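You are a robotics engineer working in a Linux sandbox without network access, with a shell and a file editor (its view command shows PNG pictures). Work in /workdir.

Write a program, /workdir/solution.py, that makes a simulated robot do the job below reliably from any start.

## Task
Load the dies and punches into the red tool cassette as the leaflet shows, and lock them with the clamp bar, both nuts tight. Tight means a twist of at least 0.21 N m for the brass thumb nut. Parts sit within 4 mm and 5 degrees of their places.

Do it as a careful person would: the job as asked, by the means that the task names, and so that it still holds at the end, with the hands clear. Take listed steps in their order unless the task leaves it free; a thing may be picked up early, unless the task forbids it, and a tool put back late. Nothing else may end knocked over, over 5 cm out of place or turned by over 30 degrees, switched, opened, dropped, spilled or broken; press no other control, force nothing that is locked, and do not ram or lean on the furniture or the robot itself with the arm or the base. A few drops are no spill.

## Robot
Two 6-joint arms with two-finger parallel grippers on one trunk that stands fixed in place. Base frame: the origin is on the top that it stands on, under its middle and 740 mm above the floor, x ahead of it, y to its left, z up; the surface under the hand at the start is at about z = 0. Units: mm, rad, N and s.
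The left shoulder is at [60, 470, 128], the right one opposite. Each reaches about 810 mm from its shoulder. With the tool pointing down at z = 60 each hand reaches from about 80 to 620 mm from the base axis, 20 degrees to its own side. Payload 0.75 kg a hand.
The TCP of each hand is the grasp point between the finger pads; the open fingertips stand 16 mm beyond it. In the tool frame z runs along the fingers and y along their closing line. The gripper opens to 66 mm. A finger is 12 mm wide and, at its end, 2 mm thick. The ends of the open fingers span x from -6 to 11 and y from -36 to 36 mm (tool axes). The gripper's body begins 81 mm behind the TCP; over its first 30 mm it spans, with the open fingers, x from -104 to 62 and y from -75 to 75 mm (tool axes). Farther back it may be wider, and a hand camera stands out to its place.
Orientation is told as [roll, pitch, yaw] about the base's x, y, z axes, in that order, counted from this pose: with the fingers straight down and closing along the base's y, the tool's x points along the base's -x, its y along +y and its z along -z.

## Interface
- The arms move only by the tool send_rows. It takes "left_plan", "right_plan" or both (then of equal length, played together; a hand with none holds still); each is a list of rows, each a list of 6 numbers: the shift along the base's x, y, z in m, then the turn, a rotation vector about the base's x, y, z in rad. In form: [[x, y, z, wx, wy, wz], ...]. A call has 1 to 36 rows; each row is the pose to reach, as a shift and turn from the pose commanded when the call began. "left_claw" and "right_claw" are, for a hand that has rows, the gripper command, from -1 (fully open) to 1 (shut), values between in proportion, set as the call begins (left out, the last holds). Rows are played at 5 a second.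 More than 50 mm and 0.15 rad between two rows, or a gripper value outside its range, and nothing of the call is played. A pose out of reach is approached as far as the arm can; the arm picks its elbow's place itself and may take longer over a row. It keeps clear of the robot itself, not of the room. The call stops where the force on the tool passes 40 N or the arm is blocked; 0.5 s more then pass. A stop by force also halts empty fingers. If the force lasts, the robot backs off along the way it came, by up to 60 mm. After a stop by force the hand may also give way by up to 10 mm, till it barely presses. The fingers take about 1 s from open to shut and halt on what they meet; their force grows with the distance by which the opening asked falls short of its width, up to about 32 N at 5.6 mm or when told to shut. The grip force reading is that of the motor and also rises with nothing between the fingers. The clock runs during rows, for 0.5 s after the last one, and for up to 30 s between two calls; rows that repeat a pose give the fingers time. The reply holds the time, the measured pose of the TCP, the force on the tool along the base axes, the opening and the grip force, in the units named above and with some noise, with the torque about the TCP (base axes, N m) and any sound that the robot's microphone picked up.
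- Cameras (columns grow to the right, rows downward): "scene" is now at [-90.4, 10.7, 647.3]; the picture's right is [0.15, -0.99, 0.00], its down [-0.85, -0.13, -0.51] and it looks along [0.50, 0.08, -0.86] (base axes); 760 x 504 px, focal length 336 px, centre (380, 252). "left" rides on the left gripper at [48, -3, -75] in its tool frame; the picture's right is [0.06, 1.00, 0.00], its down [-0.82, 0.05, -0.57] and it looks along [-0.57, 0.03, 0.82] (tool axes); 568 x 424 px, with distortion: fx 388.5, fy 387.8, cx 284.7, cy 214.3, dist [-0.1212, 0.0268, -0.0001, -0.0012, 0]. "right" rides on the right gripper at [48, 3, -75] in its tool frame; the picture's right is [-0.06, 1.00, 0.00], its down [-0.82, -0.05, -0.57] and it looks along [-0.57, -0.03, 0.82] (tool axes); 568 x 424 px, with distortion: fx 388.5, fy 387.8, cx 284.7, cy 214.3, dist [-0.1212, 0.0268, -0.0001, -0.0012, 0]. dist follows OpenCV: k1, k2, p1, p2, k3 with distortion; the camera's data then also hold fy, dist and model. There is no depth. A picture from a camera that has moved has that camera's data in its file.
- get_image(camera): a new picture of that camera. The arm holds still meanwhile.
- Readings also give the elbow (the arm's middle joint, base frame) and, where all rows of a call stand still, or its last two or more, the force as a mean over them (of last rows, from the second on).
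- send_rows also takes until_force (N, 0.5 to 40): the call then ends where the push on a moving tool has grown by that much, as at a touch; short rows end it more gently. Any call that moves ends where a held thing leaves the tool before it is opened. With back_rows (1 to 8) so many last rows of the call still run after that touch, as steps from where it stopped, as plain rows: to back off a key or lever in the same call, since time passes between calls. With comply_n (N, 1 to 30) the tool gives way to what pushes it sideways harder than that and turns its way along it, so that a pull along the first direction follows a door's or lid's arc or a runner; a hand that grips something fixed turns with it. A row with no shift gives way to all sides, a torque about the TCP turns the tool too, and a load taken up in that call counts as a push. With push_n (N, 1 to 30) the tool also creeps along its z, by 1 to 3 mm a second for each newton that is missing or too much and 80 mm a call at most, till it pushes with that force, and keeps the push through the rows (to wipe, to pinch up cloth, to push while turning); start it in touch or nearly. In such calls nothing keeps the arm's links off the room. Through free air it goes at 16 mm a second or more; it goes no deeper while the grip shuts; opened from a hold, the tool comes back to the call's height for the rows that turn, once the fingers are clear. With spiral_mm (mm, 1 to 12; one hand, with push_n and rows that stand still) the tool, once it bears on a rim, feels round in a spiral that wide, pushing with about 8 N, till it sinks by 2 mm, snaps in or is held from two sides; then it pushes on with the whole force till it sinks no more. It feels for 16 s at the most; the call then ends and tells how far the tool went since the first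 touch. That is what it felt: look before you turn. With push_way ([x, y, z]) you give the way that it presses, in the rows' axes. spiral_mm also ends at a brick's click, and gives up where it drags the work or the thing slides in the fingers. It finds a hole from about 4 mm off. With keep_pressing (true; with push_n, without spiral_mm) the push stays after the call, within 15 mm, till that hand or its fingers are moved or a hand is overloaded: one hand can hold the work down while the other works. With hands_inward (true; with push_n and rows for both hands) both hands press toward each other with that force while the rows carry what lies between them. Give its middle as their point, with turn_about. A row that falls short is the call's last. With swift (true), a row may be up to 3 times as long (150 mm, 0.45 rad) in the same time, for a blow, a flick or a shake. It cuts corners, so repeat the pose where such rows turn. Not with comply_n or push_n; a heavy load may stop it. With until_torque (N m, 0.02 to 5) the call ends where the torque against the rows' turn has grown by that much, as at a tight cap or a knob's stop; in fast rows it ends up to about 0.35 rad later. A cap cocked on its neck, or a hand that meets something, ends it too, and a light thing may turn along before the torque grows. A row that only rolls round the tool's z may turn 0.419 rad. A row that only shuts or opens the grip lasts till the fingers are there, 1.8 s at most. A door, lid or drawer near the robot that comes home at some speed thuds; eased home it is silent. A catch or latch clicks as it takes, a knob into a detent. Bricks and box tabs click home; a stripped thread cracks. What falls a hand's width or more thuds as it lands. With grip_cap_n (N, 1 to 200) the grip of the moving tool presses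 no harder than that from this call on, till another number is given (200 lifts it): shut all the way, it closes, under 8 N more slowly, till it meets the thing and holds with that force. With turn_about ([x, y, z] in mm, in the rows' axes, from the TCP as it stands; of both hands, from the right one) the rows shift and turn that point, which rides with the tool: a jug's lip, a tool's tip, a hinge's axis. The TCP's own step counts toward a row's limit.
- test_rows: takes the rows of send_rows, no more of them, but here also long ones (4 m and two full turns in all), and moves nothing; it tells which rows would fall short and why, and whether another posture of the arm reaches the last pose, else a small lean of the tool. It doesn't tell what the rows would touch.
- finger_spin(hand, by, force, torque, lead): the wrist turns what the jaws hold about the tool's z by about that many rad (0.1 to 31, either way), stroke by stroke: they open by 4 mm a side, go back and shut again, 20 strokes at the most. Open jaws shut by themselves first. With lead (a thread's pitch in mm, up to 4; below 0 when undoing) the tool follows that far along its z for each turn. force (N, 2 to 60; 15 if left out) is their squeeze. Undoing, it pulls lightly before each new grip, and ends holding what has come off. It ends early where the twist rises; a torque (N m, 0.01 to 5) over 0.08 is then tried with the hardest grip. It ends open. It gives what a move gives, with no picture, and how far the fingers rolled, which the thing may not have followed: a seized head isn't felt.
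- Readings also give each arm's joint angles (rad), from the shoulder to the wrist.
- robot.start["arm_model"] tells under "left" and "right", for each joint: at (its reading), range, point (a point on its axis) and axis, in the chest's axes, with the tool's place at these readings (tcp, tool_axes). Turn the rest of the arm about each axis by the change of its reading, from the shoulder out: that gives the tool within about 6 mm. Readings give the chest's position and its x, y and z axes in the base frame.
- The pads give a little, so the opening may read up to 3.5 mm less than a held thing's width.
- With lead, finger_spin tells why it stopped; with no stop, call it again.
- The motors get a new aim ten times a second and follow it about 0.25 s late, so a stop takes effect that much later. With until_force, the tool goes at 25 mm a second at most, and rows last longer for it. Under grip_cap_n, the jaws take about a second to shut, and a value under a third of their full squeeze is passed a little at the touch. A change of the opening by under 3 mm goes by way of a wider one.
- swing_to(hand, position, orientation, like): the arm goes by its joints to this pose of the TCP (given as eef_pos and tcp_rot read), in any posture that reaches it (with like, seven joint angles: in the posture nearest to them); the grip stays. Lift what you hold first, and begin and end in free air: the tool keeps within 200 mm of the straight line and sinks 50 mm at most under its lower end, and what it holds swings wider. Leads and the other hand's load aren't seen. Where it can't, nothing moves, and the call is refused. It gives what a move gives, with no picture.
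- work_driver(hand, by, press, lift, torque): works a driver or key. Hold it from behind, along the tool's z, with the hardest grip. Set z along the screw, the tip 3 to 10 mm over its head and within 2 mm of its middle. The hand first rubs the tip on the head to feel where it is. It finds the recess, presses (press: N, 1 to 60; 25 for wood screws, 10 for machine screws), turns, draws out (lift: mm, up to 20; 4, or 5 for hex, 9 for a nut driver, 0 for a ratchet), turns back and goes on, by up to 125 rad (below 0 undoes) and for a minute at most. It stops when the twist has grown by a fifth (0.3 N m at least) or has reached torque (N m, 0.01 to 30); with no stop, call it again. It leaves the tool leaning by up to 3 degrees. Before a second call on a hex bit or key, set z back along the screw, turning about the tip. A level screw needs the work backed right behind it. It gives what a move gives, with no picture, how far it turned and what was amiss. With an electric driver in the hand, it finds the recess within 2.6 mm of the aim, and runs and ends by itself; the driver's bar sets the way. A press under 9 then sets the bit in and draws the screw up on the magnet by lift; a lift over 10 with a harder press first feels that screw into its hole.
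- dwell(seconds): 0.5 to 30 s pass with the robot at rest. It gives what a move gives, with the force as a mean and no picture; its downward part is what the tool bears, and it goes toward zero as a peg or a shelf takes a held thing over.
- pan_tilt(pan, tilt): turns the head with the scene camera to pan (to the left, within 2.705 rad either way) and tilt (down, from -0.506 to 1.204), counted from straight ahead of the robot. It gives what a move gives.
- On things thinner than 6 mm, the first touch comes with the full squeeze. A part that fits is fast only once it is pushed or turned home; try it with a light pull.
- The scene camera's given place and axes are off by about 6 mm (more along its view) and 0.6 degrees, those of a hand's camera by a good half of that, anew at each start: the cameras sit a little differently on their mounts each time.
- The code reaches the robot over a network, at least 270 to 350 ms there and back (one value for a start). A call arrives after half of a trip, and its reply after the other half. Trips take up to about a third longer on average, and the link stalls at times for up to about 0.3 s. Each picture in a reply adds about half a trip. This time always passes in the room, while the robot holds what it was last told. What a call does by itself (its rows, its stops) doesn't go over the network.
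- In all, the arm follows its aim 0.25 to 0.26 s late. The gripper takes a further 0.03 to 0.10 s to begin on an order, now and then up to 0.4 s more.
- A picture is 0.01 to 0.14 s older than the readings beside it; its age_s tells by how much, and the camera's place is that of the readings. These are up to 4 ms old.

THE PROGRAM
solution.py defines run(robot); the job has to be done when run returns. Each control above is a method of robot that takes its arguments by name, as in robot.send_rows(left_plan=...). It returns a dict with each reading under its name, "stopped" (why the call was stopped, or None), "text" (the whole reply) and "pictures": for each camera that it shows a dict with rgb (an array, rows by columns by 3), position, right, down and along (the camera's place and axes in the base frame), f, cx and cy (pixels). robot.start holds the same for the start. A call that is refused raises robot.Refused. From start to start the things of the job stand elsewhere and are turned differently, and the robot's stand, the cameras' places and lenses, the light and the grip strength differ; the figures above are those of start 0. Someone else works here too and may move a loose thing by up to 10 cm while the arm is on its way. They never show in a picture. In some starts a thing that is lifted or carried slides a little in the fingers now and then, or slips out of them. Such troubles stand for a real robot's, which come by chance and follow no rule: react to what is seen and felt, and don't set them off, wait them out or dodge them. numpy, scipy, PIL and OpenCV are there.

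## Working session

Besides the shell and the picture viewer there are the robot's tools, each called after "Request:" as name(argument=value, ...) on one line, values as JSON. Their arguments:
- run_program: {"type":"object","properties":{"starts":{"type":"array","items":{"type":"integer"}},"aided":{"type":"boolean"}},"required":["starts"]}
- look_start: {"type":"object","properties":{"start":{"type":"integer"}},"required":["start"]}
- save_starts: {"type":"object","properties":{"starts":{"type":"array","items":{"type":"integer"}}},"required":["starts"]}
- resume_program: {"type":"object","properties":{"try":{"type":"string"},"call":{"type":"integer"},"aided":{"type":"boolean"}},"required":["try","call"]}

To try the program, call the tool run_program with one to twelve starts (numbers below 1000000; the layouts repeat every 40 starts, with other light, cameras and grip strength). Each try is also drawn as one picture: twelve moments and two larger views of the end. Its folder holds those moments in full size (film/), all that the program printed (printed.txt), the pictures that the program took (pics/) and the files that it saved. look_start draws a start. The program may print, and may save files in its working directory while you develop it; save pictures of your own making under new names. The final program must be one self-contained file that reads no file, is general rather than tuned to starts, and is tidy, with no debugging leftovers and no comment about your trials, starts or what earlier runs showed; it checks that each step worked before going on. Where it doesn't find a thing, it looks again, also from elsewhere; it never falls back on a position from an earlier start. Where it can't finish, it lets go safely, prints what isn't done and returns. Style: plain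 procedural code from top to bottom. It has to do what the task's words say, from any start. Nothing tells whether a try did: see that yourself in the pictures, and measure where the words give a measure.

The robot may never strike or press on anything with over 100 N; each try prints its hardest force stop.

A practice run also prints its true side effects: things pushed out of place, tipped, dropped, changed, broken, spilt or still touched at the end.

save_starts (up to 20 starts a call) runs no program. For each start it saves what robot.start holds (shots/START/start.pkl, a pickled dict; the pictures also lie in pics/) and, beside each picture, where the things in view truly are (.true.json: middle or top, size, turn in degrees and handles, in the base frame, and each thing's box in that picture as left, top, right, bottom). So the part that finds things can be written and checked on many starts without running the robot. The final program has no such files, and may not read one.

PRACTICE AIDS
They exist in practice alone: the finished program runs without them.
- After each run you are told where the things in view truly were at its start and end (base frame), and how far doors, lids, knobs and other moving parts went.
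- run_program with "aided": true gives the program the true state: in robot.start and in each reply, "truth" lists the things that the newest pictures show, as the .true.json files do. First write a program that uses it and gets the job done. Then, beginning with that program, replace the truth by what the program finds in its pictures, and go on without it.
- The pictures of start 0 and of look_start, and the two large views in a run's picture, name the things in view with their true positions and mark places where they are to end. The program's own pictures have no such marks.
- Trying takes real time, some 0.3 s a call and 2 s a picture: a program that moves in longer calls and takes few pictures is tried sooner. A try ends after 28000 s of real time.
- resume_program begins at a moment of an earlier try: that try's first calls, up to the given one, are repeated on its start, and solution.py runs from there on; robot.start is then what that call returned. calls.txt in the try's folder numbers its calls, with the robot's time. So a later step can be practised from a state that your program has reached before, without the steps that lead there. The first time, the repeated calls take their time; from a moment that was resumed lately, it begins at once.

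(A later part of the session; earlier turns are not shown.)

```bash
cd /workdir && cat src/s3.py src/s4.py
```

```text
# ---------------------------------------------------------------------------------------------- vision

HUES = np.radians([206, 188, 159, 69, 0])
ON_TABLE = np.array([12, 12, 0.4, 0.004, 0.004, 0.3])
ANY_WAY = np.array([12, 12, 8, 0.25, 0.25, 0.3])
FROM_AFAR, CLOSE_UP = (4, 3, 2, 1.5, 1, 0.8, 0.8), (9, 7, 5, 3.5, 2.5, 1.8, 1.3, 1, 1)


def new_view(picture, T=None):
    """A picture without lens distortion, its edge strengths and its colours."""
    image, f, c = picture['rgb'].astype(np.float32), picture['f'], np.array([picture['cx'], picture['cy']])
    valid = np.ones(image.shape[:2], np.float32)
    if 'dist' in picture:
        K = np.array([[f, 0, c[0]], [0, picture['fy'], c[1]], [0, 0, 1]])
        c = np.array([310.0, 230.0])
        maps = cv2.initUndistortRectifyMap(K, np.array(picture['dist']), np.diag([-1.0, -1, 1]),
                                           np.array([[f, 0, c[0]], [0, f, c[1]], [0, 0, 1]]), (620, 460), cv2.CV_32F)
        image = cv2.remap(image, *maps, cv2.INTER_CUBIC, borderMode=cv2.BORDER_REPLICATE).clip(0, 255)
        valid = cv2.remap(valid, *maps, cv2.INTER_NEAREST)
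    if T is None:
        u, _, v = np.linalg.svd(np.c_[picture['right'], picture['down'], picture['along']])
        T = frame(u @ v, picture['position'])
    valid = cv2.erode(valid, np.ones((7, 7)), borderValue=0) > 0
    return dict(image=image.round().astype(np.uint8), valid=valid, f=f, c=c, T=T, covers=[])


def developed(view):
    """Adds what is worked out from the pixels; only the views in use carry it."""
    if 'edges' in view:
        return view
    smooth = cv2.GaussianBlur(view['image'].astype(np.float32), (0, 0), 0.7)
    gx, gy = (cv2.Scharr(np.sqrt(smooth + 8), cv2.CV_32F, *order) / 32 for order in ((1, 0), (0, 1)))
    edges = cv2.merge([(gx * gx).sum(2), (gx * gy).sum(2), (gy * gy).sum(2)])
    noise = np.percentile((edges[..., 0] + edges[..., 2])[view['valid']][::7], 40)
    r, g, b = cv2.split(np.log(smooth + 4))
    blueness, greenness, light = b - r, g - (r + b) / 2, (r + g + b) / 3
    table = view['valid'] & (np.abs(blueness - 0.43) < 0.26) & (np.abs(greenness) < 0.09) & (light > 3.2)
    blue, green, bright = ((np.median(layer[table]) for layer in (blueness, greenness, light))
                           if table.mean() > 0.04 else (0.43, 0, 4.1))
    blueness, greenness = blueness - blue, greenness - green
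    shade = cv2.morphologyEx(light, cv2.MORPH_CLOSE, np.ones((2 * int(30 * view['f'] / view['T'][Z, 3]) + 1,) * 2))
    other = np.maximum.reduce([(-blueness - 0.1) / 0.12, (blueness - 0.15) / 0.17, (np.abs(greenness) - 0.05) / 0.1,
                               (np.minimum(shade, bright) - light - 0.4) / 0.45]).clip(0, 1)
    hue, strength = np.arctan2(1.15 * greenness, blueness + 0.43), np.hypot(1.15 * greenness, blueness + 0.43)
    colours = [np.exp((np.cos(hue - h) - 1) / 0.08) * ((strength - least) / 0.25).clip(0, 1)
               for h, least in zip(HUES, (0.35, 0.45, 0.35, 0.15, 0.6))]
    colours.append(((light - bright - 0.3) / 0.3).clip(0, 1) * (strength < 0.3))
    view.update(edges=edges / (5 * noise + 0.0015), areas=(255 * np.array([other] + colours)).astype(np.uint8))
    return view


def project(view, points, T=None):
    Q = put(inv(view['T'] if T is None else T), points)
    return Q[..., :2] / np.maximum(Q[..., 2:], 1) * view['f'] + view['c']


def pixels(image, uv):
    """Row and column of the pixels nearest to uv, kept inside the picture."""
    return (np.clip(np.rint(uv[..., 1]), 0, image.shape[0] - 1).astype(int),
            np.clip(np.rint(uv[..., 0]), 0, image.shape[1] - 1).astype(int))


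def on_level(view, uv, z):
    ray = np.r_[(uv - view['c']) / view['f'], 1] @ view['T'][:3, :3].T
    return view['T'][:3, 3] + ray * (z - view['T'][Z, 3]) / ray[Z]


def silhouette(view, things, margin=0):
    """The pixels that things cover; what lies behind the camera is cut off."""
    mask = np.zeros(view['valid'].shape, np.uint8)
    for thing in things:
        for solid in thing['shape']['solids']:
            Q = put(inv(view['T']) @ thing['T'], solid)
            front, back = Q[Q[:, Z] > 3], Q[Q[:, Z] <= 3]
            if len(front):
                share = (front[:, None, Z:] - 3) / (front[:, None, Z:] - back[:, Z:])
                Q = np.r_[front, (front[:, None] + share * (back - front[:, None])).reshape(-1, 3)]
                uv = (Q[:, :2] / Q[:, 2:] * view['f'] + view['c']).clip(-30000, 30000)
                cv2.fillConvexPoly(mask, cv2.convexHull(np.rint(uv).astype(np.int32)), 1)
    return cv2.dilate(mask, np.ones((2 * margin + 1,) * 2)) > 0


def facing(shape, toward):
    """Weights of the sample points for unit directions toward the eye, before any is hidden."""
    slant = (shape['normals'] * toward).sum(-1)
    length = norm(np.cross(shape['along'], toward))
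    outline = np.abs(slant) * norm(shape['along']) <= 0.131 * length
    return np.where(shape['clue'] < 0, outline * length / shape['spacing'], slant.clip(0))


def in_sight(view, shape, M, others):
    """Weights of a shape's sample points at the pose M in the camera; those that are not seen get none."""
    eye = inv(M)[:3, 3]
    toward = eye - shape['points']
    Q = put(M, shape['points'])
    uv = Q[:, :2] / np.maximum(Q[:, 2:], 1) * view['f'] + view['c']
    fineness = np.minimum(shape['spacing'] * view['f'] / np.maximum(Q[:, Z], 1) / 3, 1)
    weights = facing(shape, toward / norm(toward)[:, None]) * view['valid'][pixels(view['valid'], uv)] * (Q[:, Z] > 20)
    weights *= np.where(shape['clue'] < 0, fineness, fineness ** 2)
    middle = put(M, shape['centre'])
    for other, N in [(shape, M)] + [(o['shape'], inv(view['T']) @ o['T']) for o in others + view['covers']]:
        place = put(N, other['centre'])
        nearest = middle * np.clip(place @ middle / (middle @ middle), 0, 1)
        if norm(place - nearest) < shape['radius'] + other['radius']:
            seen = np.flatnonzero(weights)
            weights[seen[hidden_by(other, put(inv(N), Q[seen]), inv(N)[:3, 3])]] = 0
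    return weights


def match_edges(view, shape, M, chosen, width):
    """For edge points: the offset (px) to the picture's edges, how well they are borne out, and the slope of
    the offset against a shift and turn of the shape about its origin, in camera axes."""
    Q, along = put(M, shape['points'][chosen]), shape['along'][chosen] @ M[:3, :3].T
    ray = Q[:, :2] / Q[:, 2:]
    tangent = along[:, :2] - ray * along[:, 2:]
    normal = np.c_[-tangent[:, 1], tangent[:, 0]] / (norm(tangent)[:, None] + 1e-9)
    step = 0.75
    offsets = np.arange(-int(2.6 * width / step) - 2, int(2.6 * width / step) + 3) * step
    uv = ((ray * view['f'] + view['c'])[:, None] + offsets[:, None] * normal[:, None]).astype(np.float32)
    tensor = cv2.remap(developed(view)['edges'], uv, None, cv2.INTER_CUBIC)
    across = (tensor @ np.c_[normal[:, 0] ** 2, 2 * normal.prod(1), normal[:, 1] ** 2][..., None])[..., 0].clip(0)
    total = (tensor[..., 0] + tensor[..., 2]).clip(0)[:, 1:-1]
    a, b, c = np.sqrt(across[:, :-2]), np.sqrt(across[:, 1:-1]), np.sqrt(across[:, 2:])
    place = offsets[1:-1] + step * (0.5 * (a - c) / np.minimum(a - 2 * b + c, -1e-6)).clip(-0.5, 0.5)
    votes = ((b > a) & (b >= c)) * (b * b / (b * b + 1 + 5 * (total - b * b).clip(0))) * np.exp(-0.5 * (place / width) ** 2)
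    support = votes.sum(1)
    slope = np.c_[normal, -(normal * ray).sum(1)] * view['f'] / Q[:, 2:]
    return ((votes * place).sum(1) / (support + 1e-9), support.clip(0, 1),
            np.c_[slope, np.cross(Q - M[:3, 3], slope)])


def adjust(links, poses_at, spread, widths, x=None, drift=None, slack=0.35):
    """Fits parameters x to the pictures.  Each link is (view, shape, things that may hide it); poses_at(x) gives
    the pose of each link's shape in its camera, from which it may drift by about `slack` mm on its own."""
    x = np.zeros(len(spread)) if x is None else x.copy()
    drift = np.zeros((len(links), 6)) if drift is None else drift.copy()
    stiffness = np.diag((slack * np.array([1, 1, 1.5, 0.006, 0.006, 0.006])) ** -2.0)
    for count, width in enumerate(widths):
        poses = poses_at(x)
        if count % 4 == 0:
            moved = np.array([poses_at(x + step) for step in np.eye(len(x)) * 1e-5])
            spin = moved[..., :3, :3] @ np.swapaxes(poses[:, :3, :3], 1, 2)
            slopes = np.concatenate([(moved - poses)[..., :3, 3], spin[..., [2, 0, 1], [1, 2, 0]]], -1) / 1e-5
            weights = [in_sight(view, shape, changed(M, d), others) * (shape['clue'] < 0)
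                       for (view, shape, others), M, d in zip(links, poses, drift)]
        A, g, kept = np.diag(spread ** -2.0), -x / spread ** 2, []
        for i, (view, shape, _) in enumerate(links):
            chosen, H, b, J = np.flatnonzero(weights[i] > 0.1), np.zeros((6, 6)), np.zeros(6), slopes[:, i].T
            if len(chosen):
                offset, support, slope = match_edges(view, shape, changed(poses[i], drift[i]), chosen, width)
                weighted = slope.T * weights[i][chosen] * support / (support + 0.15) / (2 * width ** 2)
                H = weighted @ slope
                b = weighted @ offset * 1.3 + H @ drift[i]
            K = inv(H + stiffness)
            A += J.T @ (H - H @ K @ H) @ J
            g += J.T @ (b - H @ K @ b)
            kept.append((K, H @ J, b))
        step = np.linalg.solve(A, g)
        x += step
        drift = np.array([K @ (b - HJ @ step) for K, HJ, b in kept])
    return x, [changed(M, d) for M, d in zip(poses_at(x), drift)]


def agreement(view, shape, M, others):
    """Weight seen and weight borne out, for the edges, the area and the colour of a shape."""
    weights, clue = in_sight(view, shape, M, others), shape['clue']
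    borne = np.zeros(len(weights))
    chosen = np.flatnonzero((weights > 0) & (clue < 0))
    if len(chosen):
        size = 0.3 * view['f'] / norm(put(M, shape['centre']))
        borne[chosen] = match_edges(view, shape, M, chosen, np.hypot(0.7, size))[1]
    chosen = np.flatnonzero((weights > 0) & (clue >= 0))
    where = pixels(view['valid'], project(view, shape['points'][chosen], inv(M)))
    borne[chosen] = developed(view)['areas'][(clue[chosen] - OUTLINE, *where)] / 255
    return np.array([(weights[part].sum(), weights[part] @ borne[part])
                     for part in (clue < 0, clue == OUTLINE, clue > OUTLINE)])


def fit(thing, views, others, spread, widths=FROM_AFAR, axes=None):
    """The thing moved to where it suits the views best, with its score and the shares of edges, area and colour
    that are borne out.  The spread tells how far it may shift along the axes and turn about them."""
    shape, cameras = thing['shape'], inv(np.array([view['T'] for view in views]))
    axes = shift(*centre_of(thing)) if axes is None else axes
    local = inv(axes) @ thing['T']

    def pose_at(x):
        return axes @ twist(x) @ local

    x, poses = adjust([(view, shape, others) for view in views], lambda x: cameras @ pose_at(x), spread, widths)
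    seen, borne = sum(agreement(view, shape, M, others) for view, M in zip(views, poses)).T
    score = (borne - seen * [0.3, 0.45, 0.3]) @ [1, 0.8, 3 if shape.get('family') in ('die', 'punch') else 0.8]
    return dict(thing, T=pose_at(x), score=score, seen=seen, shares=borne / (seen + 1e-6))


def score_of(thing):
    return thing['score']


def clue_maps(view, known, reach):
    """Evidence at half size for edges of eight directions within `reach` px, for area and for each colour.
    Where known things are seen, only colours and what cannot be their own edges count."""
    edges, taken = developed(view)['edges'], silhouette(view, known, 2)
    usable = view['valid'] & ~silhouette(view, view['covers'], 2)
    size = 2 * int(reach / 2) + 1
    maps = []
    for a in np.arange(8) * np.pi / 8:
        across = edges @ np.float32([np.cos(a) ** 2, np.sin(2 * a), np.sin(a) ** 2])
        strength = across / (across + 1 + 5 * (edges[..., 0] + edges[..., 2] - across))
        maps.append(cv2.GaussianBlur(cv2.dilate(strength, np.ones((size, size))), (0, 0), reach / 2) - 0.45)
    areas = view['areas'] / np.float32(255)
    maps += [(areas[0] - 0.45) * 0.8 * ~taken] + [(colour - 0.25) * 2 * ~taken for colour in areas[1:]]
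    return np.array([(m * usable)[::2, ::2] for m in maps], np.float32)


def clue_of(shape, chosen, M):
    """For sample points at the pose M in the camera, the clue map that speaks for each."""
    Q, along = put(M, shape['points'][chosen]), shape['along'][chosen] @ M[:3, :3].T
    tangent = along[:, :2] - Q[:, :2] / Q[:, 2:] * along[:, 2:]
    direction = np.rint(np.arctan2(tangent[:, 0], -tangent[:, 1]) * 8 / np.pi).astype(int) % 8
    return np.where(shape['clue'][chosen] < 0, direction, shape['clue'][chosen])


def sphere_points(count):
    z, a = 1 - (2 * np.arange(count) + 1) / count, np.arange(count) * np.pi * (3 - 5 ** 0.5)
    return np.c_[np.sqrt(1 - z * z) * np.cos(a), np.sqrt(1 - z * z) * np.sin(a), z]


DIRECTIONS = sphere_points(400)


def seen_along(shape, direction):
    """Every other sample point that is seen from about this direction, and its weight."""
    index = int(np.argmax(DIRECTIONS @ direction))
    table = shape.setdefault('table', {})
    if index not in table:
        weights = facing(shape, DIRECTIONS[index])
        weights[1::2] = 0
        chosen = np.flatnonzero(weights > 0.25)
        chosen = chosen[~hidden_by(shape, shape['points'][chosen], shape['centre'] + 400 * DIRECTIONS[index])]
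        table[index] = chosen, weights[chosen].astype(np.float32)
    return table[index]


def attitudes(shape, any_way):
    """Turns in which a shape may rest on a flat top, or else turns of all sorts."""
    tilts = shape['rests']
    if any_way:
        ups = sphere_points(150)
        ups = ups[ups[:, X] >= 0] if not shape.get('ear') else ups
        tilts = [turn(Y, -np.arccos(z)) @ turn(Z, -np.arctan2(y, x)) for x, y, z in ups]
    step = 6 if shape['family'] == 'bar' else 15 if any_way else 10
    found = []
    for tilt in tilts:
        level = abs(tilt[Z, Z]) > 0.999 and not shape.get('ear')
        span = (step if shape['family'] == 'nut' else 180) if level else 360
        found += list(turn(Z, np.radians(np.arange(0, span, step))) @ tilt)
    return found


def search(kinds, spot, views, known, floors, any_way=False):
    """The best-fitting things of these kinds within about 30 mm of a spot, best first."""
    radius = max(SHAPES[kind]['radius'] for kind in kinds)
    cell = 3.0 if radius < 100 else 5.0
    play, half = 11, 12 + int(radius / cell) + 1
    levels = np.arange(int((max(floors) + min(2 * radius, 160)) / cell) + 2)
    z, x, y = np.meshgrid(levels, *[np.arange(-half, half + 1)] * 2, indexing='ij')
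    grid = np.stack([x, y, z], -1) * cell + [*spot[:2], 0]
    volumes = []
    for view in views:
        scale = view['f'] / norm(view['T'][:3, 3] - spot)
        maps = clue_maps(view, known, max(0.7 * cell * scale, 1.5)) * min(scale, 1)
        volume = maps[(slice(None), *pixels(maps[0], project(view, grid) / 2))]
        volumes.append(sliding_window_view(volume, (2 * play + 1,) * 2, (2, 3)))
    guesses = []
    for kind in kinds:
        shape = SHAPES[kind]
        for R, floor in ((R, floor) for R in attitudes(shape, any_way) for floor in floors):
            T = shift(*spot[:2] - put(R, shape['centre'])[:2], floor - put(R, shape['corners'])[:, Z].min()) @ R
            score = 0
            for view, volume in zip(views, volumes):
                M = inv(view['T']) @ T
                chosen, weights = seen_along(shape, inv(M)[:3, 3] - shape['centre'])
                x, y, z = np.rint((put(T, shape['points'][chosen]) - [*spot[:2], 0]) / cell).astype(int).T
                windows = volume[clue_of(shape, chosen, M), z.clip(0, levels[-1]), x + half - play, y + half - play]
                score = score + weights @ windows.reshape(len(chosen), -1)
            best = np.array(divmod(int(score.argmax()), 2 * play + 1)) - play
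            guesses.append((score.max(), new_thing(kind, shift(*best * cell) @ T)))
    picked, most = [], 12 if any_way else 4
    for _, guess in sorted(guesses, key=lambda g: -g[0]):
        same = [p for p in picked if p['kind'] == guess['kind']]
        if ((not same or len(picked) < 3 * most and len(same) < most) and all(apart(guess, p) > 9 for p in same)
                and not collides(guess, known, 6)):
            picked.append(guess)
    spread = ANY_WAY if any_way else ON_TABLE
    return sorted((fit(guess, views, known, spread) for guess in picked), key=score_of, reverse=True)


def collides(thing, others, depth):
    """Whether a thing reaches so deep into others or into the table, or sits just where another part does."""
    return (part_clearance(thing['shape'], thing['T'][None], others)[0] < -depth
            or any(norm(centre_of(thing) - centre_of(other)) < 12 for other in others))


def twins(shape):
    """The turns that leave a shape looking the same."""
    count = 1 if shape.get('ear') else 24 if shape['family'] == 'nut' else 2
    return turn(Z, np.arange(count) * 2 * np.pi / count)


def apart(a, b):
    """How far the corners of a thing lie, at the most, from those of the same thing at another pose."""
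    corners = a['shape']['corners']
    return norm(put(a['T'] @ twins(a['shape']), corners) - put(b['T'], corners)).max(1).min()


# ------------------------------------------------------------------------------------- keeping clear

HOME = (250, 435, 280)


def body_of(arm, q):
    frames = joint_frames(arm['base'], q)
    return [new_thing('upper arm', frames[1]), new_thing('forearm', frames[2]), new_thing('hand', frames[5])]


def fingers_at(T, opening):
    return [new_thing(('finger cover', side), T @ shift(y=side * opening / 2)) for side in (1, -1)]


def whole_arm(arm):
    return body_of(arm, posture(arm)) + fingers_at(tool(arm), arm['opening'])


def other_arm(w, arm):
    return next(other for other in w['arms'] if other['side'] != arm['side'])


def things_about(w, *but):
    """All that stands on the table, except the given things."""
    return [thing for thing in w['room'] + w['plates'] + w['parts'] + w['unknown']
            if not any(thing is other for other in but)]


def clearance(points, radii, things, table=True):
    """For each set of points (poses x points x 3), the least gap of balls around them to things and table."""
    gaps = (points[..., Z] - radii).min(-1) if table else np.full(len(points), 99.0)
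    low, high = points.min(1), points.max(1)
    reach = 30 + np.max(radii)
    for thing in things:
        shape = thing['shape']
        corners = put(thing['T'], shape['corners'])
        rows = np.flatnonzero(np.maximum(low - corners.max(0), corners.min(0) - high).max(1) < reach)
        local = put(inv(thing['T']), points[rows])
        row, point = np.nonzero((np.abs(local - shape['centre']) - shape['half']).max(-1) < 30 + radii)
        np.minimum.at(gaps, rows[row], distance_to(shape, local[row, point]) - radii[point] - thing.get('berth', 0))
    return gaps


def base_clearance(arm, q, opening):
    """For postures q, the hand's gap to the zone round the arm's base which the robot does not let it enter."""
    T = joint_frames(shift(z=70), q - arm['offsets'])[-1]
    finger, rail = np.array([(3, 0, 7), (-16, 17, -38), (19, 19, -42)]), np.array([(5, 88, -105), (-95, 15, -115)])
    x, y, z = np.concatenate([put(T @ shift(y=side * opening / 2), finger * [1, side, 1]) for side in (1, -1)]
                             + [put(T, rail * [1, side, 1]) for side in (1, -1)], 1).T
    return norm(np.dstack([x - 61, np.abs(y) - 60 + 0.23 * x.clip(0), np.abs(z) - 10]).clip(0)).min(0) - 57


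def arm_clearance(arm, q, opening, things):
    """For postures q, the least gap of the fingers, and of the hand and links less a margin for their size."""
    frames = joint_frames(arm['base'], q)
    finger, hand = SHAPES['finger skin'], SHAPES['hand skin']
    upper, fore = np.linspace([10, 0, 190], [55, 0, 300], 4), np.linspace([0, 0, 40], [0, 0, 300], 8)
    points = np.concatenate([put(frames[5] @ shift(y=side * opening / 2), finger * [1, side, 1]) for side in (1, -1)]
                            + [put(frames[5], hand), put(frames[1], upper), put(frames[2], fore)], 1)
    radii = np.repeat([0.0, 7, 58, 48], [2 * len(finger), len(hand), len(upper), len(fore)])
    return np.minimum(clearance(points, radii, things), base_clearance(arm, q, opening))


def part_clearance(shape, poses, things, table=True):
    if 'skin' not in shape:
        shape['skin'] = skin_points(shape['solids'], 1.8 * shape['spacing'] + 2)
    return clearance(put(poses, shape['skin']), np.zeros(len(shape['skin'])), things, table)


def way_is_clear(arm, a, b, things, ends, berth):
    """Whether the joints can go straight from a to b.  Near the `ends` (pose, gap) the berth shrinks."""
    poses = tool_at(arm, np.array([a, b]))
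    count = int(max(norm(poses[1, :3, 3] - poses[0, :3, 3]) / 14, np.abs(b - a).max() / 0.07)) + 2
    q = np.linspace(a, b, count)
    poses = tool_at(arm, q)
    needed = np.min([np.minimum(gap - 2 + berth * norm(poses[:, :3, 3] - T[:3, 3]) / 150, berth) for T, gap in ends], 0)
    return passable(arm, q) and (gaps_at(arm, q, things) > needed).all()


def gaps_at(arm, q, things):
    gaps = arm_clearance(arm, q, arm['opening'], things)
    if arm['held']:
        gaps = np.minimum(gaps, part_clearance(arm['held']['shape'], tool_at(arm, q) @ arm['held']['grip'], things))
    return gaps


def detours(arm, q):
    """The posture itself, then postures above it, drawn in toward the shoulder, and with the upper arm upright."""
    raised = joints_for(arm['base'], shift(z=[25, 55, 90, 140, 200]) @ tool_at(arm, q))
    drawn_in, upright = np.array([(q[0], -0.45, 1.85, 0, 1.6, q[5]), (q[0], -0.1, 1.65, 0, 1.6, q[5])])
    inward = np.array([-0.5 * arm['side'], -0.25, 1.75, 0, 1.6, q[5]])
    found = np.r_[raised, [q + share * (drawn_in - q) for share in (0.15, 0.3, 0.6, 1)], [inward, upright]]
    return [q] + list(found[(joint_margin(arm, found) > 0) & (np.abs(found - q)[:, 3:].max(1) < 1.8)])


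def effort(arm, a, b):
    """A measure of the way between postures, in mm."""
    return (np.abs(b - a) * [350, 350, 250, 50, 60, 30]).sum(-1)


def plan_way(w, arm, start, goal, berth=18):
    """The shortest of a few ways, through up to two further postures, that keeps clear of everything."""
    things = things_about(w) + [dict(part, berth=20) for part in whole_arm(other_arm(w, arm))]
    ends = list(zip(tool_at(arm, np.array([start, goal])), gaps_at(arm, np.array([start, goal]), things)))
    firsts, lasts, clear = detours(arm, start), detours(arm, goal), {}
    ways = [[start, a, b, goal] for a in firsts for b in lasts]
    for way in sorted(ways, key=lambda way: effort(arm, np.array(way[:-1]), np.array(way[1:])).sum()):
        for a, b in (way[:2], way[2:], way[1:3]):
            if (id(a), id(b)) not in clear:
                clear[id(a), id(b)] = a is b or way_is_clear(arm, a, b, things, ends, berth)
            if not clear[id(a), id(b)]:
                break
        else:
            return way
    return None


def travel(w, arm, goal):
    """Brings the arm to a posture, gently if it holds something, and slows down toward the end."""
    way = plan_way(w, arm, posture(arm), goal) or plan_way(w, arm, posture(arm), goal, 10)
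    if way is None:
        raise Setback('the %s arm finds no clear way' % arm['name'])
    path = []
    for a, b in zip(way, way[1:]):
        if a is not b:
            move = change(tool_at(arm, a), tool_at(arm, b))
            rows = max(norm(move[:3]) / 36, norm(move[3:]) / 0.11, np.abs(b - a).max() / 0.11) * (1.3 if arm['held'] else 1)
            speeds = np.r_[0.5, np.ones(int(rows)), 0.5, 0.2]
            path += [a + (b - a) * share for share in np.cumsum(speeds) / speeds.sum()]
    follow(arm, path)


def home_of(arm):
    return joints_for(arm['base'], shift(*np.multiply(HOME, [1, arm['side'], 1])) @ pointing(0, 0))


def park(w, arm):
    if np.abs(posture(arm) - home_of(arm)).max() > 0.12:
        travel(w, arm, home_of(arm))


def park_both(w):
    for arm in sorted(w['arms'], key=lambda arm: arm is not w['at work']):
        park(w, arm)


def take_over(w, arm):
    """Makes this the arm at work: the other one gets out of the way."""
    park(w, other_arm(w, arm))
    w['at work'] = arm
```

```bash
cd /workdir && cat src/s5.py src/s6.py
```

```text
# --------------------------------------------------------------------------------------------- looking

CELL = 3.0
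GROUND = np.stack(np.meshgrid(np.arange(-330, 930, CELL), np.arange(-840, 840, CELL), indexing='ij'), -1)


def disc(diameter):
    return cv2.getStructuringElement(cv2.MORPH_ELLIPSE, (2 * int(diameter / 2) + 1,) * 2)


def from_above(view, mask, z):
    """A mask of the picture laid out on the level z, in the cells of GROUND."""
    uv = project(view, np.dstack([GROUND, np.full(GROUND.shape[:2], z)]).reshape(-1, 3))
    return (mask & view['valid'])[pixels(mask, uv)].reshape(GROUND.shape[:2]).astype(np.uint8)


def patches(mask, least):
    """The places of the connected patches of a ground mask that cover at least so many square mm."""
    count, labels, stats, _ = cv2.connectedComponentsWithStats(mask)
    return [GROUND[labels == i].astype(np.float32) for i in range(1, count) if stats[i, 4] * CELL ** 2 >= least]


def coloured(view, colour):
    return developed(view)['areas'][1 + COLOURS.index(colour)] > 110


def find_plates(view, kind):
    """Cassettes or racks in a view from above, found by their colour and size, best first."""
    shape, yaws, matches, found = SHAPES[kind], np.radians(np.arange(0, 180, 4)), [], []
    mask = from_above(view, coloured(view, shape['colour']), RACK_TOP).astype(np.float32)
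    offsets = GROUND[:121, :121] - GROUND[60, 60]
    for yaw in yaws:
        beyond = (np.abs(offsets @ turn(Z, yaw)[:2, :2]) - shape['half'][:2]).max(-1)
        inside, around = beyond < 0, (beyond > 6) & (beyond < 24)
        matches.append(cv2.filter2D(mask, -1, inside / inside.sum() - around / around.sum()))
    best, yaws = np.max(matches, 0), yaws[np.argmax(matches, 0)]
    while best.max() > 0.4:
        centre, yaw = GROUND.reshape(-1, 2)[best.argmax()], yaws.flat[best.argmax()]
        best[norm(GROUND - centre) < 150] = 0
        guesses = [new_thing(kind, shift(*centre) @ turn(Z, yaw + half)) for half in (0, np.pi)]
        found.append(max((fit(guess, [view], [], ON_TABLE) for guess in guesses), key=score_of))
    return sorted((plate for plate in found if plate['shares'][0] > 0.5), key=score_of, reverse=True)


def find_room(w, view):
    """Puts the walls at the table's far and left edges, and a tall block where something large hides the table."""
    table = cv2.morphologyEx(from_above(view, developed(view)['areas'][0] < 128, 0), cv2.MORPH_OPEN, disc(7))
    centre, sides, angle = cv2.minAreaRect(np.concatenate(patches(table, 4000)))
    quarters = round(angle / 90)
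    T, (a, b) = shift(*centre) @ turn(Z, np.radians(angle - 90 * quarters)), np.roll(sides, quarters) / 2
    w['table'] = dict(shape=hull_shape([box(-a, a, -b, b, -1, 0)]), T=T)
    w['room'] = [dict(new_thing('pole', np.eye(4)), berth=5)]
    w['room'] += [new_thing('arm base', shift(*arm['base'][:2, 3])) for arm in w['arms']]
    known = silhouette(view, view['covers'] + w['plates'] + w['room'], 4)
    hidden = from_above(view, (view['areas'][0] >= 128) & ~known, 0) * on_table(w, GROUND, 6)
    for span in ((a, a + 300, -b, b), (-a, a, b, b + 300)):
        w['room'].append(dict(kind='wall', shape=hull_shape([box(*span, 0, 900)]), T=T, berth=3))
    white = from_above(view, coloured(view, 'white'), 0)
    count, labels = cv2.connectedComponents(cv2.morphologyEx(hidden, cv2.MORPH_OPEN, np.ones((25, 25))))
    for block in (labels == i for i in range(1, count)):
        paper = white[block].mean() > 0.4
        if not paper:
            block = cv2.dilate(block.astype(np.uint8), disc(41)) * cv2.morphologyEx(hidden, cv2.MORPH_OPEN, disc(7)) > 0
        foot = cv2.convexHull(GROUND[block].astype(np.float32))[:, 0]
        foot = np.c_[np.r_[foot, foot + (foot - view['T'][:2, 3]) * 0.3], np.zeros(2 * len(foot))]
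        w['room'].append(dict(kind='block', shape=hull_shape([np.r_[foot, foot + [140 * paper, 0, 330]]]),
                              T=np.eye(4), berth=3))


def on_table(w, places, margin):
    local = (places[..., :2] - w['table']['T'][:2, 3]) @ w['table']['T'][:2, :2]
    return (np.abs(local) < w['table']['shape']['half'][:2] - margin).all(-1)


def scene_view(w):
    park_both(w)
    view = new_view(w['robot'].get_image(camera='scene')['pictures']['scene'])
    view.update(given=view['T'], T=view['T'] @ w['scene error'], covers=sum(map(whole_arm, w['arms']), []))
    return view


def hand_view(w, arm):
    picture = w['robot'].get_image(camera=arm['name'])['pictures'][arm['name']]
    view = new_view(picture, tool(arm) @ arm['mount'])
    view.update(arm=arm, read=arm['read'], covers=fingers_at(tool(arm), arm['opening'])
                + body_of(arm, posture(arm))[:2] + whole_arm(other_arm(w, arm)))
    return view


LOOKS = np.array([pointing(yaw, pitch) @ turn(Z, roll) for pitch in (0, 0.35, 0.7) for yaw in np.arange(12) * np.pi / 6
                  for roll in np.arange(4 if pitch else 1) * np.pi / 2])


def outlooks(w, arm, spot, distances):
    """Clear postures from which the hand camera sees a spot between the fingers, and the camera's places."""
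    places = np.array([48, 0, -75]) + np.outer(distances, [-0.4, 0, 0.917])
    q = joints_for(arm['base'], (shift(*spot) @ LOOKS[:, None] @ shift(*-places.T)).reshape(-1, 4, 4))
    q = q[joint_margin(arm, q) > 0.08]
    q = q[arm_clearance(arm, q, WIDE, things_about(w)) > 22]
    eyes = (tool_at(arm, q) @ arm['mount'])[:, :3, 3]
    rays = spot + (eyes - spot)[:, None] * np.linspace(0.25, 1, 12)[:, None]
    free = clearance(rays, np.zeros(12), w['room'] + w['parts']) > 8
    return q[free], eyes[free]


def line_up(view, plates, reach=80):
    """The turn of the camera that lays the plates on what the picture shows."""
    margin, best = reach // 2, (-np.inf, None)
    maps = np.pad(clue_maps(view, [], 4), ((0, 0), (margin, margin), (margin, margin)))
    windows = sliding_window_view(maps, (2 * margin + 1,) * 2, (1, 2))
    for roll in np.radians(np.arange(-9, 10, 1.5)):
        camera, score = view['T'] @ turn(Z, roll), 0
        for plate in plates:
            shape, M = plate['shape'], inv(camera) @ plate['T']
            chosen, weights = seen_along(shape, inv(M)[:3, 3] - shape['centre'])
            uv = project(view, shape['points'][chosen], inv(M)) / 2
            weights = weights * (np.abs(uv - view['c'] / 2) < view['c'] / 2).all(1)
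            seen = windows[(clue_of(shape, chosen, M), *pixels(view['valid'][::2, ::2], uv))]
            score = score + weights @ seen.reshape(len(chosen), -1)
        down, right = (np.array(divmod(int(score.argmax()), 2 * margin + 1)) - margin) * 2 / view['f']
        if score.max() > best[0]:
            best = score.max(), turn(Z, roll) @ twist([0, 0, 0, down, -right, 0])
    return best[1]


def calibration_postures(w, arm, count):
    """Postures as unlike as can be, from which the cassette or the nearest rack is seen."""
    cassette = w['cassette']['T']
    rack = min(w['plates'][1:] or w['plates'], key=lambda plate: norm(plate['T'][:3, 3] - arm['base'][:3, 3]))
    spots = [put(cassette, np.array([0, y, 20.0])) for y in (-70, 70)] + [(rack['T'] + cassette)[:3, 3] / 2, rack['T'][:3, 3]]
    q = np.concatenate([outlooks(w, arm, spot, [250])[0] for spot in spots])
    q = q[(np.abs(q[:, 5]) < 2.5) & (np.abs(q[:, 3]) < 1.4) & (joint_margin(arm, q) > 0.15)]
    scaled = q * [2, 1.5, 1.5, 1, 1.5, 0.6]
    chosen = [norm(scaled - np.median(scaled, 0)).argmin()]
    while len(chosen) < count:
        chosen.append(norm(scaled[:, None] - scaled[chosen]).min(1).argmax())
    tour = [chosen.pop(0)]
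    while chosen:
        tour.append(chosen.pop(effort(arm, q[tour[-1]], q[chosen]).argmin()))
    return q[tour]


def calibrate(w, scene):
    """Looks at cassette and racks with both hands, and fits the joints' offsets, the places of arms and
    cameras, and the places of cassette and racks to all these pictures."""
    plates, views = w['plates'], [scene]
    first = [shift(*plate['T'][:2, 3]) @ turn(Z, np.arctan2(*plate['T'][[1, 0], 0])) for plate in plates]
    spread = np.r_[np.tile(np.r_[0.006, 0.008, 0.01, 0.03, 0.04, 0.04, np.repeat([3, 0.004, 3.5, 0.006], 3)], 2),
                   np.repeat([6, 0.01], 3), np.tile([15, 15, 0.03], len(plates))]

    def poses_at(x):
        for arm, (offsets, base, mount) in zip(w['arms'], x[:36].reshape(2, 3, 6)):
            arm.update(offsets=offsets, base=shoulder_at(arm['side']) @ twist(base),
                       mount=camera_mount(arm['side']) @ twist(mount))
        w['scene error'] = twist(x[36:42])
        for plate, T, part in zip(plates, first, x[42:].reshape(-1, 3)):
            plate['T'] = T @ twist([part[0], part[1], 0, 0, 0, part[2]])
        scene['T'] = scene['given'] @ w['scene error']
        for arm in w['arms']:
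            own = [view for view in views[1:] if view['arm'] is arm]
            for view, T in zip(own, tool_at(arm, np.reshape([view['read'] for view in own], (-1, 6)) + arm['offsets'])):
                view['T'], view['tool'] = T @ arm['mount'], T
        return (inv(np.array([view['T'] for view in views]))[:, None] @ [plate['T'] for plate in plates]).reshape(-1, 4, 4)

    def refit(x, widths, turned=np.eye(4)):
        poses = poses_at(x)
        drift = np.zeros((len(poses), 6))
        drift[-len(plates):] = [change(M, inv(turned) @ M) for M in poses[-len(plates):]]
        for view in views[1:]:
            view['covers'] = fingers_at(view['tool'], WIDE)
        links = [(view, plate['shape'], []) for view in views for plate in plates]
        x = adjust(links, poses_at, spread, widths, x, drift)[0]
        seen, borne = sum(agreement(views[-1], plate['shape'], M, []) for plate, M in zip(plates, poses_at(x)[-len(plates):]))[0]
        return x, borne / (seen + 20)

    x = refit(np.zeros(len(spread)), (2, 1.5, 1, 1))[0]
    for arm in w['arms']:
        take_over(w, arm)
        for q in calibration_postures(w, arm, 8):
            try:
                travel(w, arm, q)
            except Setback:
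                swing(arm, posture(arm))
                continue
            views.append(hand_view(w, arm))
            fitted, share = refit(x, (5, 4, 3, 2, 1.5, 1.5, 1, 1), line_up(views[-1], plates))
            if share > 0.45:
                x = fitted
            else:
                views.pop()
                poses_at(x)
        if sum(view.get('arm') is arm for view in views) < 5:
            raise Setback('the %s hand camera does not find the cassette' % arm['name'])
    refit(x, (1.5, 1, 0.8, 0.8))


def spots_in(w, view):
    """Places where the view shows something on the table, or on cassette or racks, that is not accounted for."""
    scale = view['f'] / view['T'][Z, 3]
    margin = int(3 * scale) + 2
    table = cv2.erode(silhouette(view, [w['table']]).astype(np.uint8), disc(9)) > 0
    strange = (developed(view)['areas'][0] > 128) & table
    for plate in w['plates']:
        solids, top = plate['shape']['solids'], plate['shape']['top']
        body, studs = (dict(plate, shape=dict(solids=[s for s in solids if (s[:, Z].max() > top) == high]))
                       for high in (False, True))
        odd = silhouette(view, [body]) & ~coloured(view, plate['shape']['colour']) & ~silhouette(view, [studs], margin)
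        odd = cv2.morphologyEx(odd.astype(np.uint8), cv2.MORPH_OPEN, disc(17 * scale)) > 0
        strange = strange & ~silhouette(view, [plate], margin) | odd
    known = [thing for thing in w['room'] if thing['kind'] != 'wall'] + w['parts'] + view['covers']
    strange = from_above(view, strange & ~silhouette(view, known, margin), 24)
    amount = cv2.GaussianBlur(cv2.morphologyEx(strange, cv2.MORPH_OPEN, disc(3)).astype(np.float32), (0, 0), 12 / CELL)
    peaks = (amount == cv2.dilate(amount, disc(15))) & (amount > 0.2)
    return [(np.r_[place, 24], size) for place, size in zip(GROUND[peaks], amount[peaks])]


def look_at(w, spot):
    """Two hand views of a spot from different sides, taken with the nearer arm if it can."""
    for arm in sorted(w['arms'], key=lambda arm: norm(spot - arm['base'][:3, 3]) - 60 * (arm is w['at work'])):
        q, eyes = outlooks(w, arm, spot, [200, 235, 280])
        rays, views = (eyes - spot) / norm(eyes - spot)[:, None], []
        cost = 3 * norm(eyes - spot) + 900 * np.abs(rays[:, Z] - 0.77)
        while len(views) < 2 and np.isfinite(cost).any():
            best = (cost + 0.6 * effort(arm, posture(arm), q)).argmin()
            cost[best] = np.inf
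            take_over(w, arm)
            if plan_way(w, arm, posture(arm), q[best]):
                travel(w, arm, q[best])
                views.append(hand_view(w, arm))
                cost += 2500 * (rays @ rays[best] - 0.55).clip(0)
        if views:
            return views
    return []


# ----------------------------------------------------------------------------------- finding the parts

STOCK = ['clamp bar', 'ear punch', 'ear punch', 'orange punch', 'blue punch', 'green die', 'red die', 'blue die',
         'yellow die', 'nut', 'nut']


def missing(w):
    left = list(STOCK)
    for part in w['parts']:
        left.remove(part['kind'])
    return left


def without(things, thing):
    return [other for other in things if other is not thing]


def forget(w, part):
    """Takes a part off the list and notes where it was last."""
    w['parts'] = without(w['parts'], part)
    w['lost'].insert(0, part)


def remember(w, part):
    """Puts a part on the list; if that has all of its kind already, in place of the most doubtful of them."""
    if part['kind'] not in missing(w):
        forget(w, min((other for other in w['parts'] if other['kind'] == part['kind']), key=lambda p: p['shares'][0]))
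    w['parts'].append(part)
    w['lost'] = [other for other in w['lost'] if other['kind'] in missing(w)]


def screens(w, part=None):
    """The things that may hide a part."""
    return without(w['parts'] + w['plates'], part)


def convincing(thing):
    """Whether enough of a fitted thing is seen and borne out.  A nut's knurled rim suits its model less well."""
    edges, _, colour = thing['shares']
    if thing['kind'] == 'nut':
        return thing['seen'][0] > 25 and (edges > 0.55 or edges > 0.38 and colour > 0.6)
    return thing['seen'][0] > 25 and edges > 0.47 and thing['score'] > 0


def clearly_better(a, b):
    return a['score'] > 1.08 * b['score'] + 3 and apart(a, b) > 2


def or_askew(thing, views, others, widths):
    """A fitted thing, or the same at another height and tilt if that suits the views clearly better."""
    loose = fit(thing, views, others, ANY_WAY, widths)
    return loose if clearly_better(loose, thing) else thing


def or_reversed(part, views, others):
    """A fitted part, or the same with its ear at the other end if that suits the views better."""
    if not part['shape'].get('ear'):
        return part
    return max(part, fit(dict(part, T=part['T'] @ turn(Z, np.pi)), views, others, ANY_WAY * 0.1), key=score_of)


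def floors_at(w, spot):
    """The heights on which something may rest near a spot."""
    floors = [0]
    for plate in w['plates']:
        if (np.abs(put(inv(plate['T']), spot)) < plate['shape']['half'] + 20)[:2].all():
            floors += [plate['shape']['top'], SEAT]
            if plate is w['cassette'] and len(w['parts']) > 9:
                floors += [BAR_SEAT, NUT_SEAT, NUT_ON_STUD, 68.5]
    return floors


def recognise(w, spot, views):
    """The part that the views show at a spot, if any: resting on a flat top, where it was last, or lying anyhow."""
    known, wanted = screens(w), sorted(set(missing(w)))
    bar, small = [kind for kind in wanted if kind == 'clamp bar'], [kind for kind in wanted if kind != 'clamp bar']
    last = [part for part in w['lost'] if norm((centre_of(part) - spot)[:2]) < 40]
    for kinds, any_way in ((bar, False), (sorted(set(STOCK[1:])), False), (small, True), (bar, True)):
        found = search(kinds, spot, views, known, floors_at(w, spot), any_way) if kinds else []
        found += [fit(part, views, known, ANY_WAY) for part in last if part['kind'] in kinds]
        if found:
            part = or_reversed(or_askew(max(found, key=score_of), views, known, FROM_AFAR), views, known)
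            if convincing(part) and not collides(part, known, 4.5):
                return part
    return None


def still_there(w, part, scene):
    seen, borne = agreement(scene, part['shape'], inv(scene['T']) @ part['T'], screens(w, part) + w['room'][:3])[1]
    return borne > 0.55 * seen - 0.5


def overviews(w, scene):
    """The scene view, then views of the table from above with the hands."""
    yield scene
    for arm in w['arms']:
        for x, y in ((440, 480), (440, 230), (280, 40), (150, 250), (0, 170)):
            q, eyes = outlooks(w, arm, np.array([x, y * arm['side'], 0.0]), [290, 340])
            take_over(w, arm)
            for best in np.argsort(-eyes[:, Z])[:5]:
                if plan_way(w, arm, posture(arm), q[best]):
                    travel(w, arm, q[best])
                    yield hand_view(w, arm)
                    break


def next_spot(w, view, tried):
    """Where to look next: at the bar, at the nearest thing not accounted for, where a part was last, and
    only then at the far end of the table."""
    arm, far = w['at work'], w['cassette']['T'][X, 3] + 330
    yellow = from_above(view, coloured(view, 'yellow') & ~silhouette(view, w['room'], 2), 5)
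    spots = [(0, np.r_[patch.mean(0), 24]) for patch in patches(yellow, 3000) if 'clamp bar' in missing(w)]
    spots += [(norm(spot - tool(arm)[:3, 3]) + 1000 * (spot[Y] * arm['side'] < 0) + 4000 * (spot[X] > far), spot)
              for spot, _ in spots_in(w, view)]
    spots += [(3000, np.r_[centre_of(part)[:2], 24]) for part in w['lost']]
    spots = [(cost, spot) for cost, spot in spots if all(norm(spot - other) > 25 for other in tried)]
    return min(spots, key=lambda entry: entry[0])[1] if spots else None


def find_missing(w, scene):
    """Looks closely at every spot where a missing part may be; meanwhile the hands keep above all that may stand."""
    w['unknown'], tried, looks = [new_thing('unseen', np.eye(4))], [], 0
    for view in overviews(w, scene):
        while missing(w) and looks < 30 and (spot := next_spot(w, view, tried)) is not None:
            part, looks = recognise(w, spot, look_at(w, spot) + [view]), looks + 1
            if part is None or part['kind'] not in missing(w):
                tried.append(spot)
            if part is not None:
                remember(w, part)
        if not missing(w):
            break
    w['given up'] = missing(w)


def look_over(w, needed=None):
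    """Brings the list of parts up to date: forgets those that have gone, and finds those that are missing."""
    scene = scene_view(w)
    for part in list(w['parts']):
        if not still_there(w, part, scene):
            forget(w, part)
    if missing(w) and (missing(w) != w['given up'] or needed in missing(w)):
        find_missing(w, scene)
    w['unknown'] = [new_thing('unknown', shift(*spot[:2])) for spot, size in spots_in(w, scene)
                    if size > 0.5 and all(norm(spot - centre_of(part)) > 90 for part in w['parts'])]


def on_cassette(w, part):
    return (np.abs(put(inv(w['cassette']['T']), centre_of(part))) < w['cassette']['shape']['half'])[:2].all()


def inspect(w):
    """Looks at the parts on the cassette from two sides and measures them anew."""
    parts = [part for part in w['parts'] if on_cassette(w, part)]
    views = look_at(w, put(w['cassette']['T'], np.array([0, 0, 70.0]))) if parts else []
    for part in parts if views else []:
        others = screens(w, part)
        seen = or_askew(fit(part, views, others, NEARBY), views, others, FROM_AFAR)
        if convincing(seen):
            part.update(seen)
        elif seen['seen'][0] > 60 and seen['shares'][0] < 0.33:
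            forget(w, part)
```

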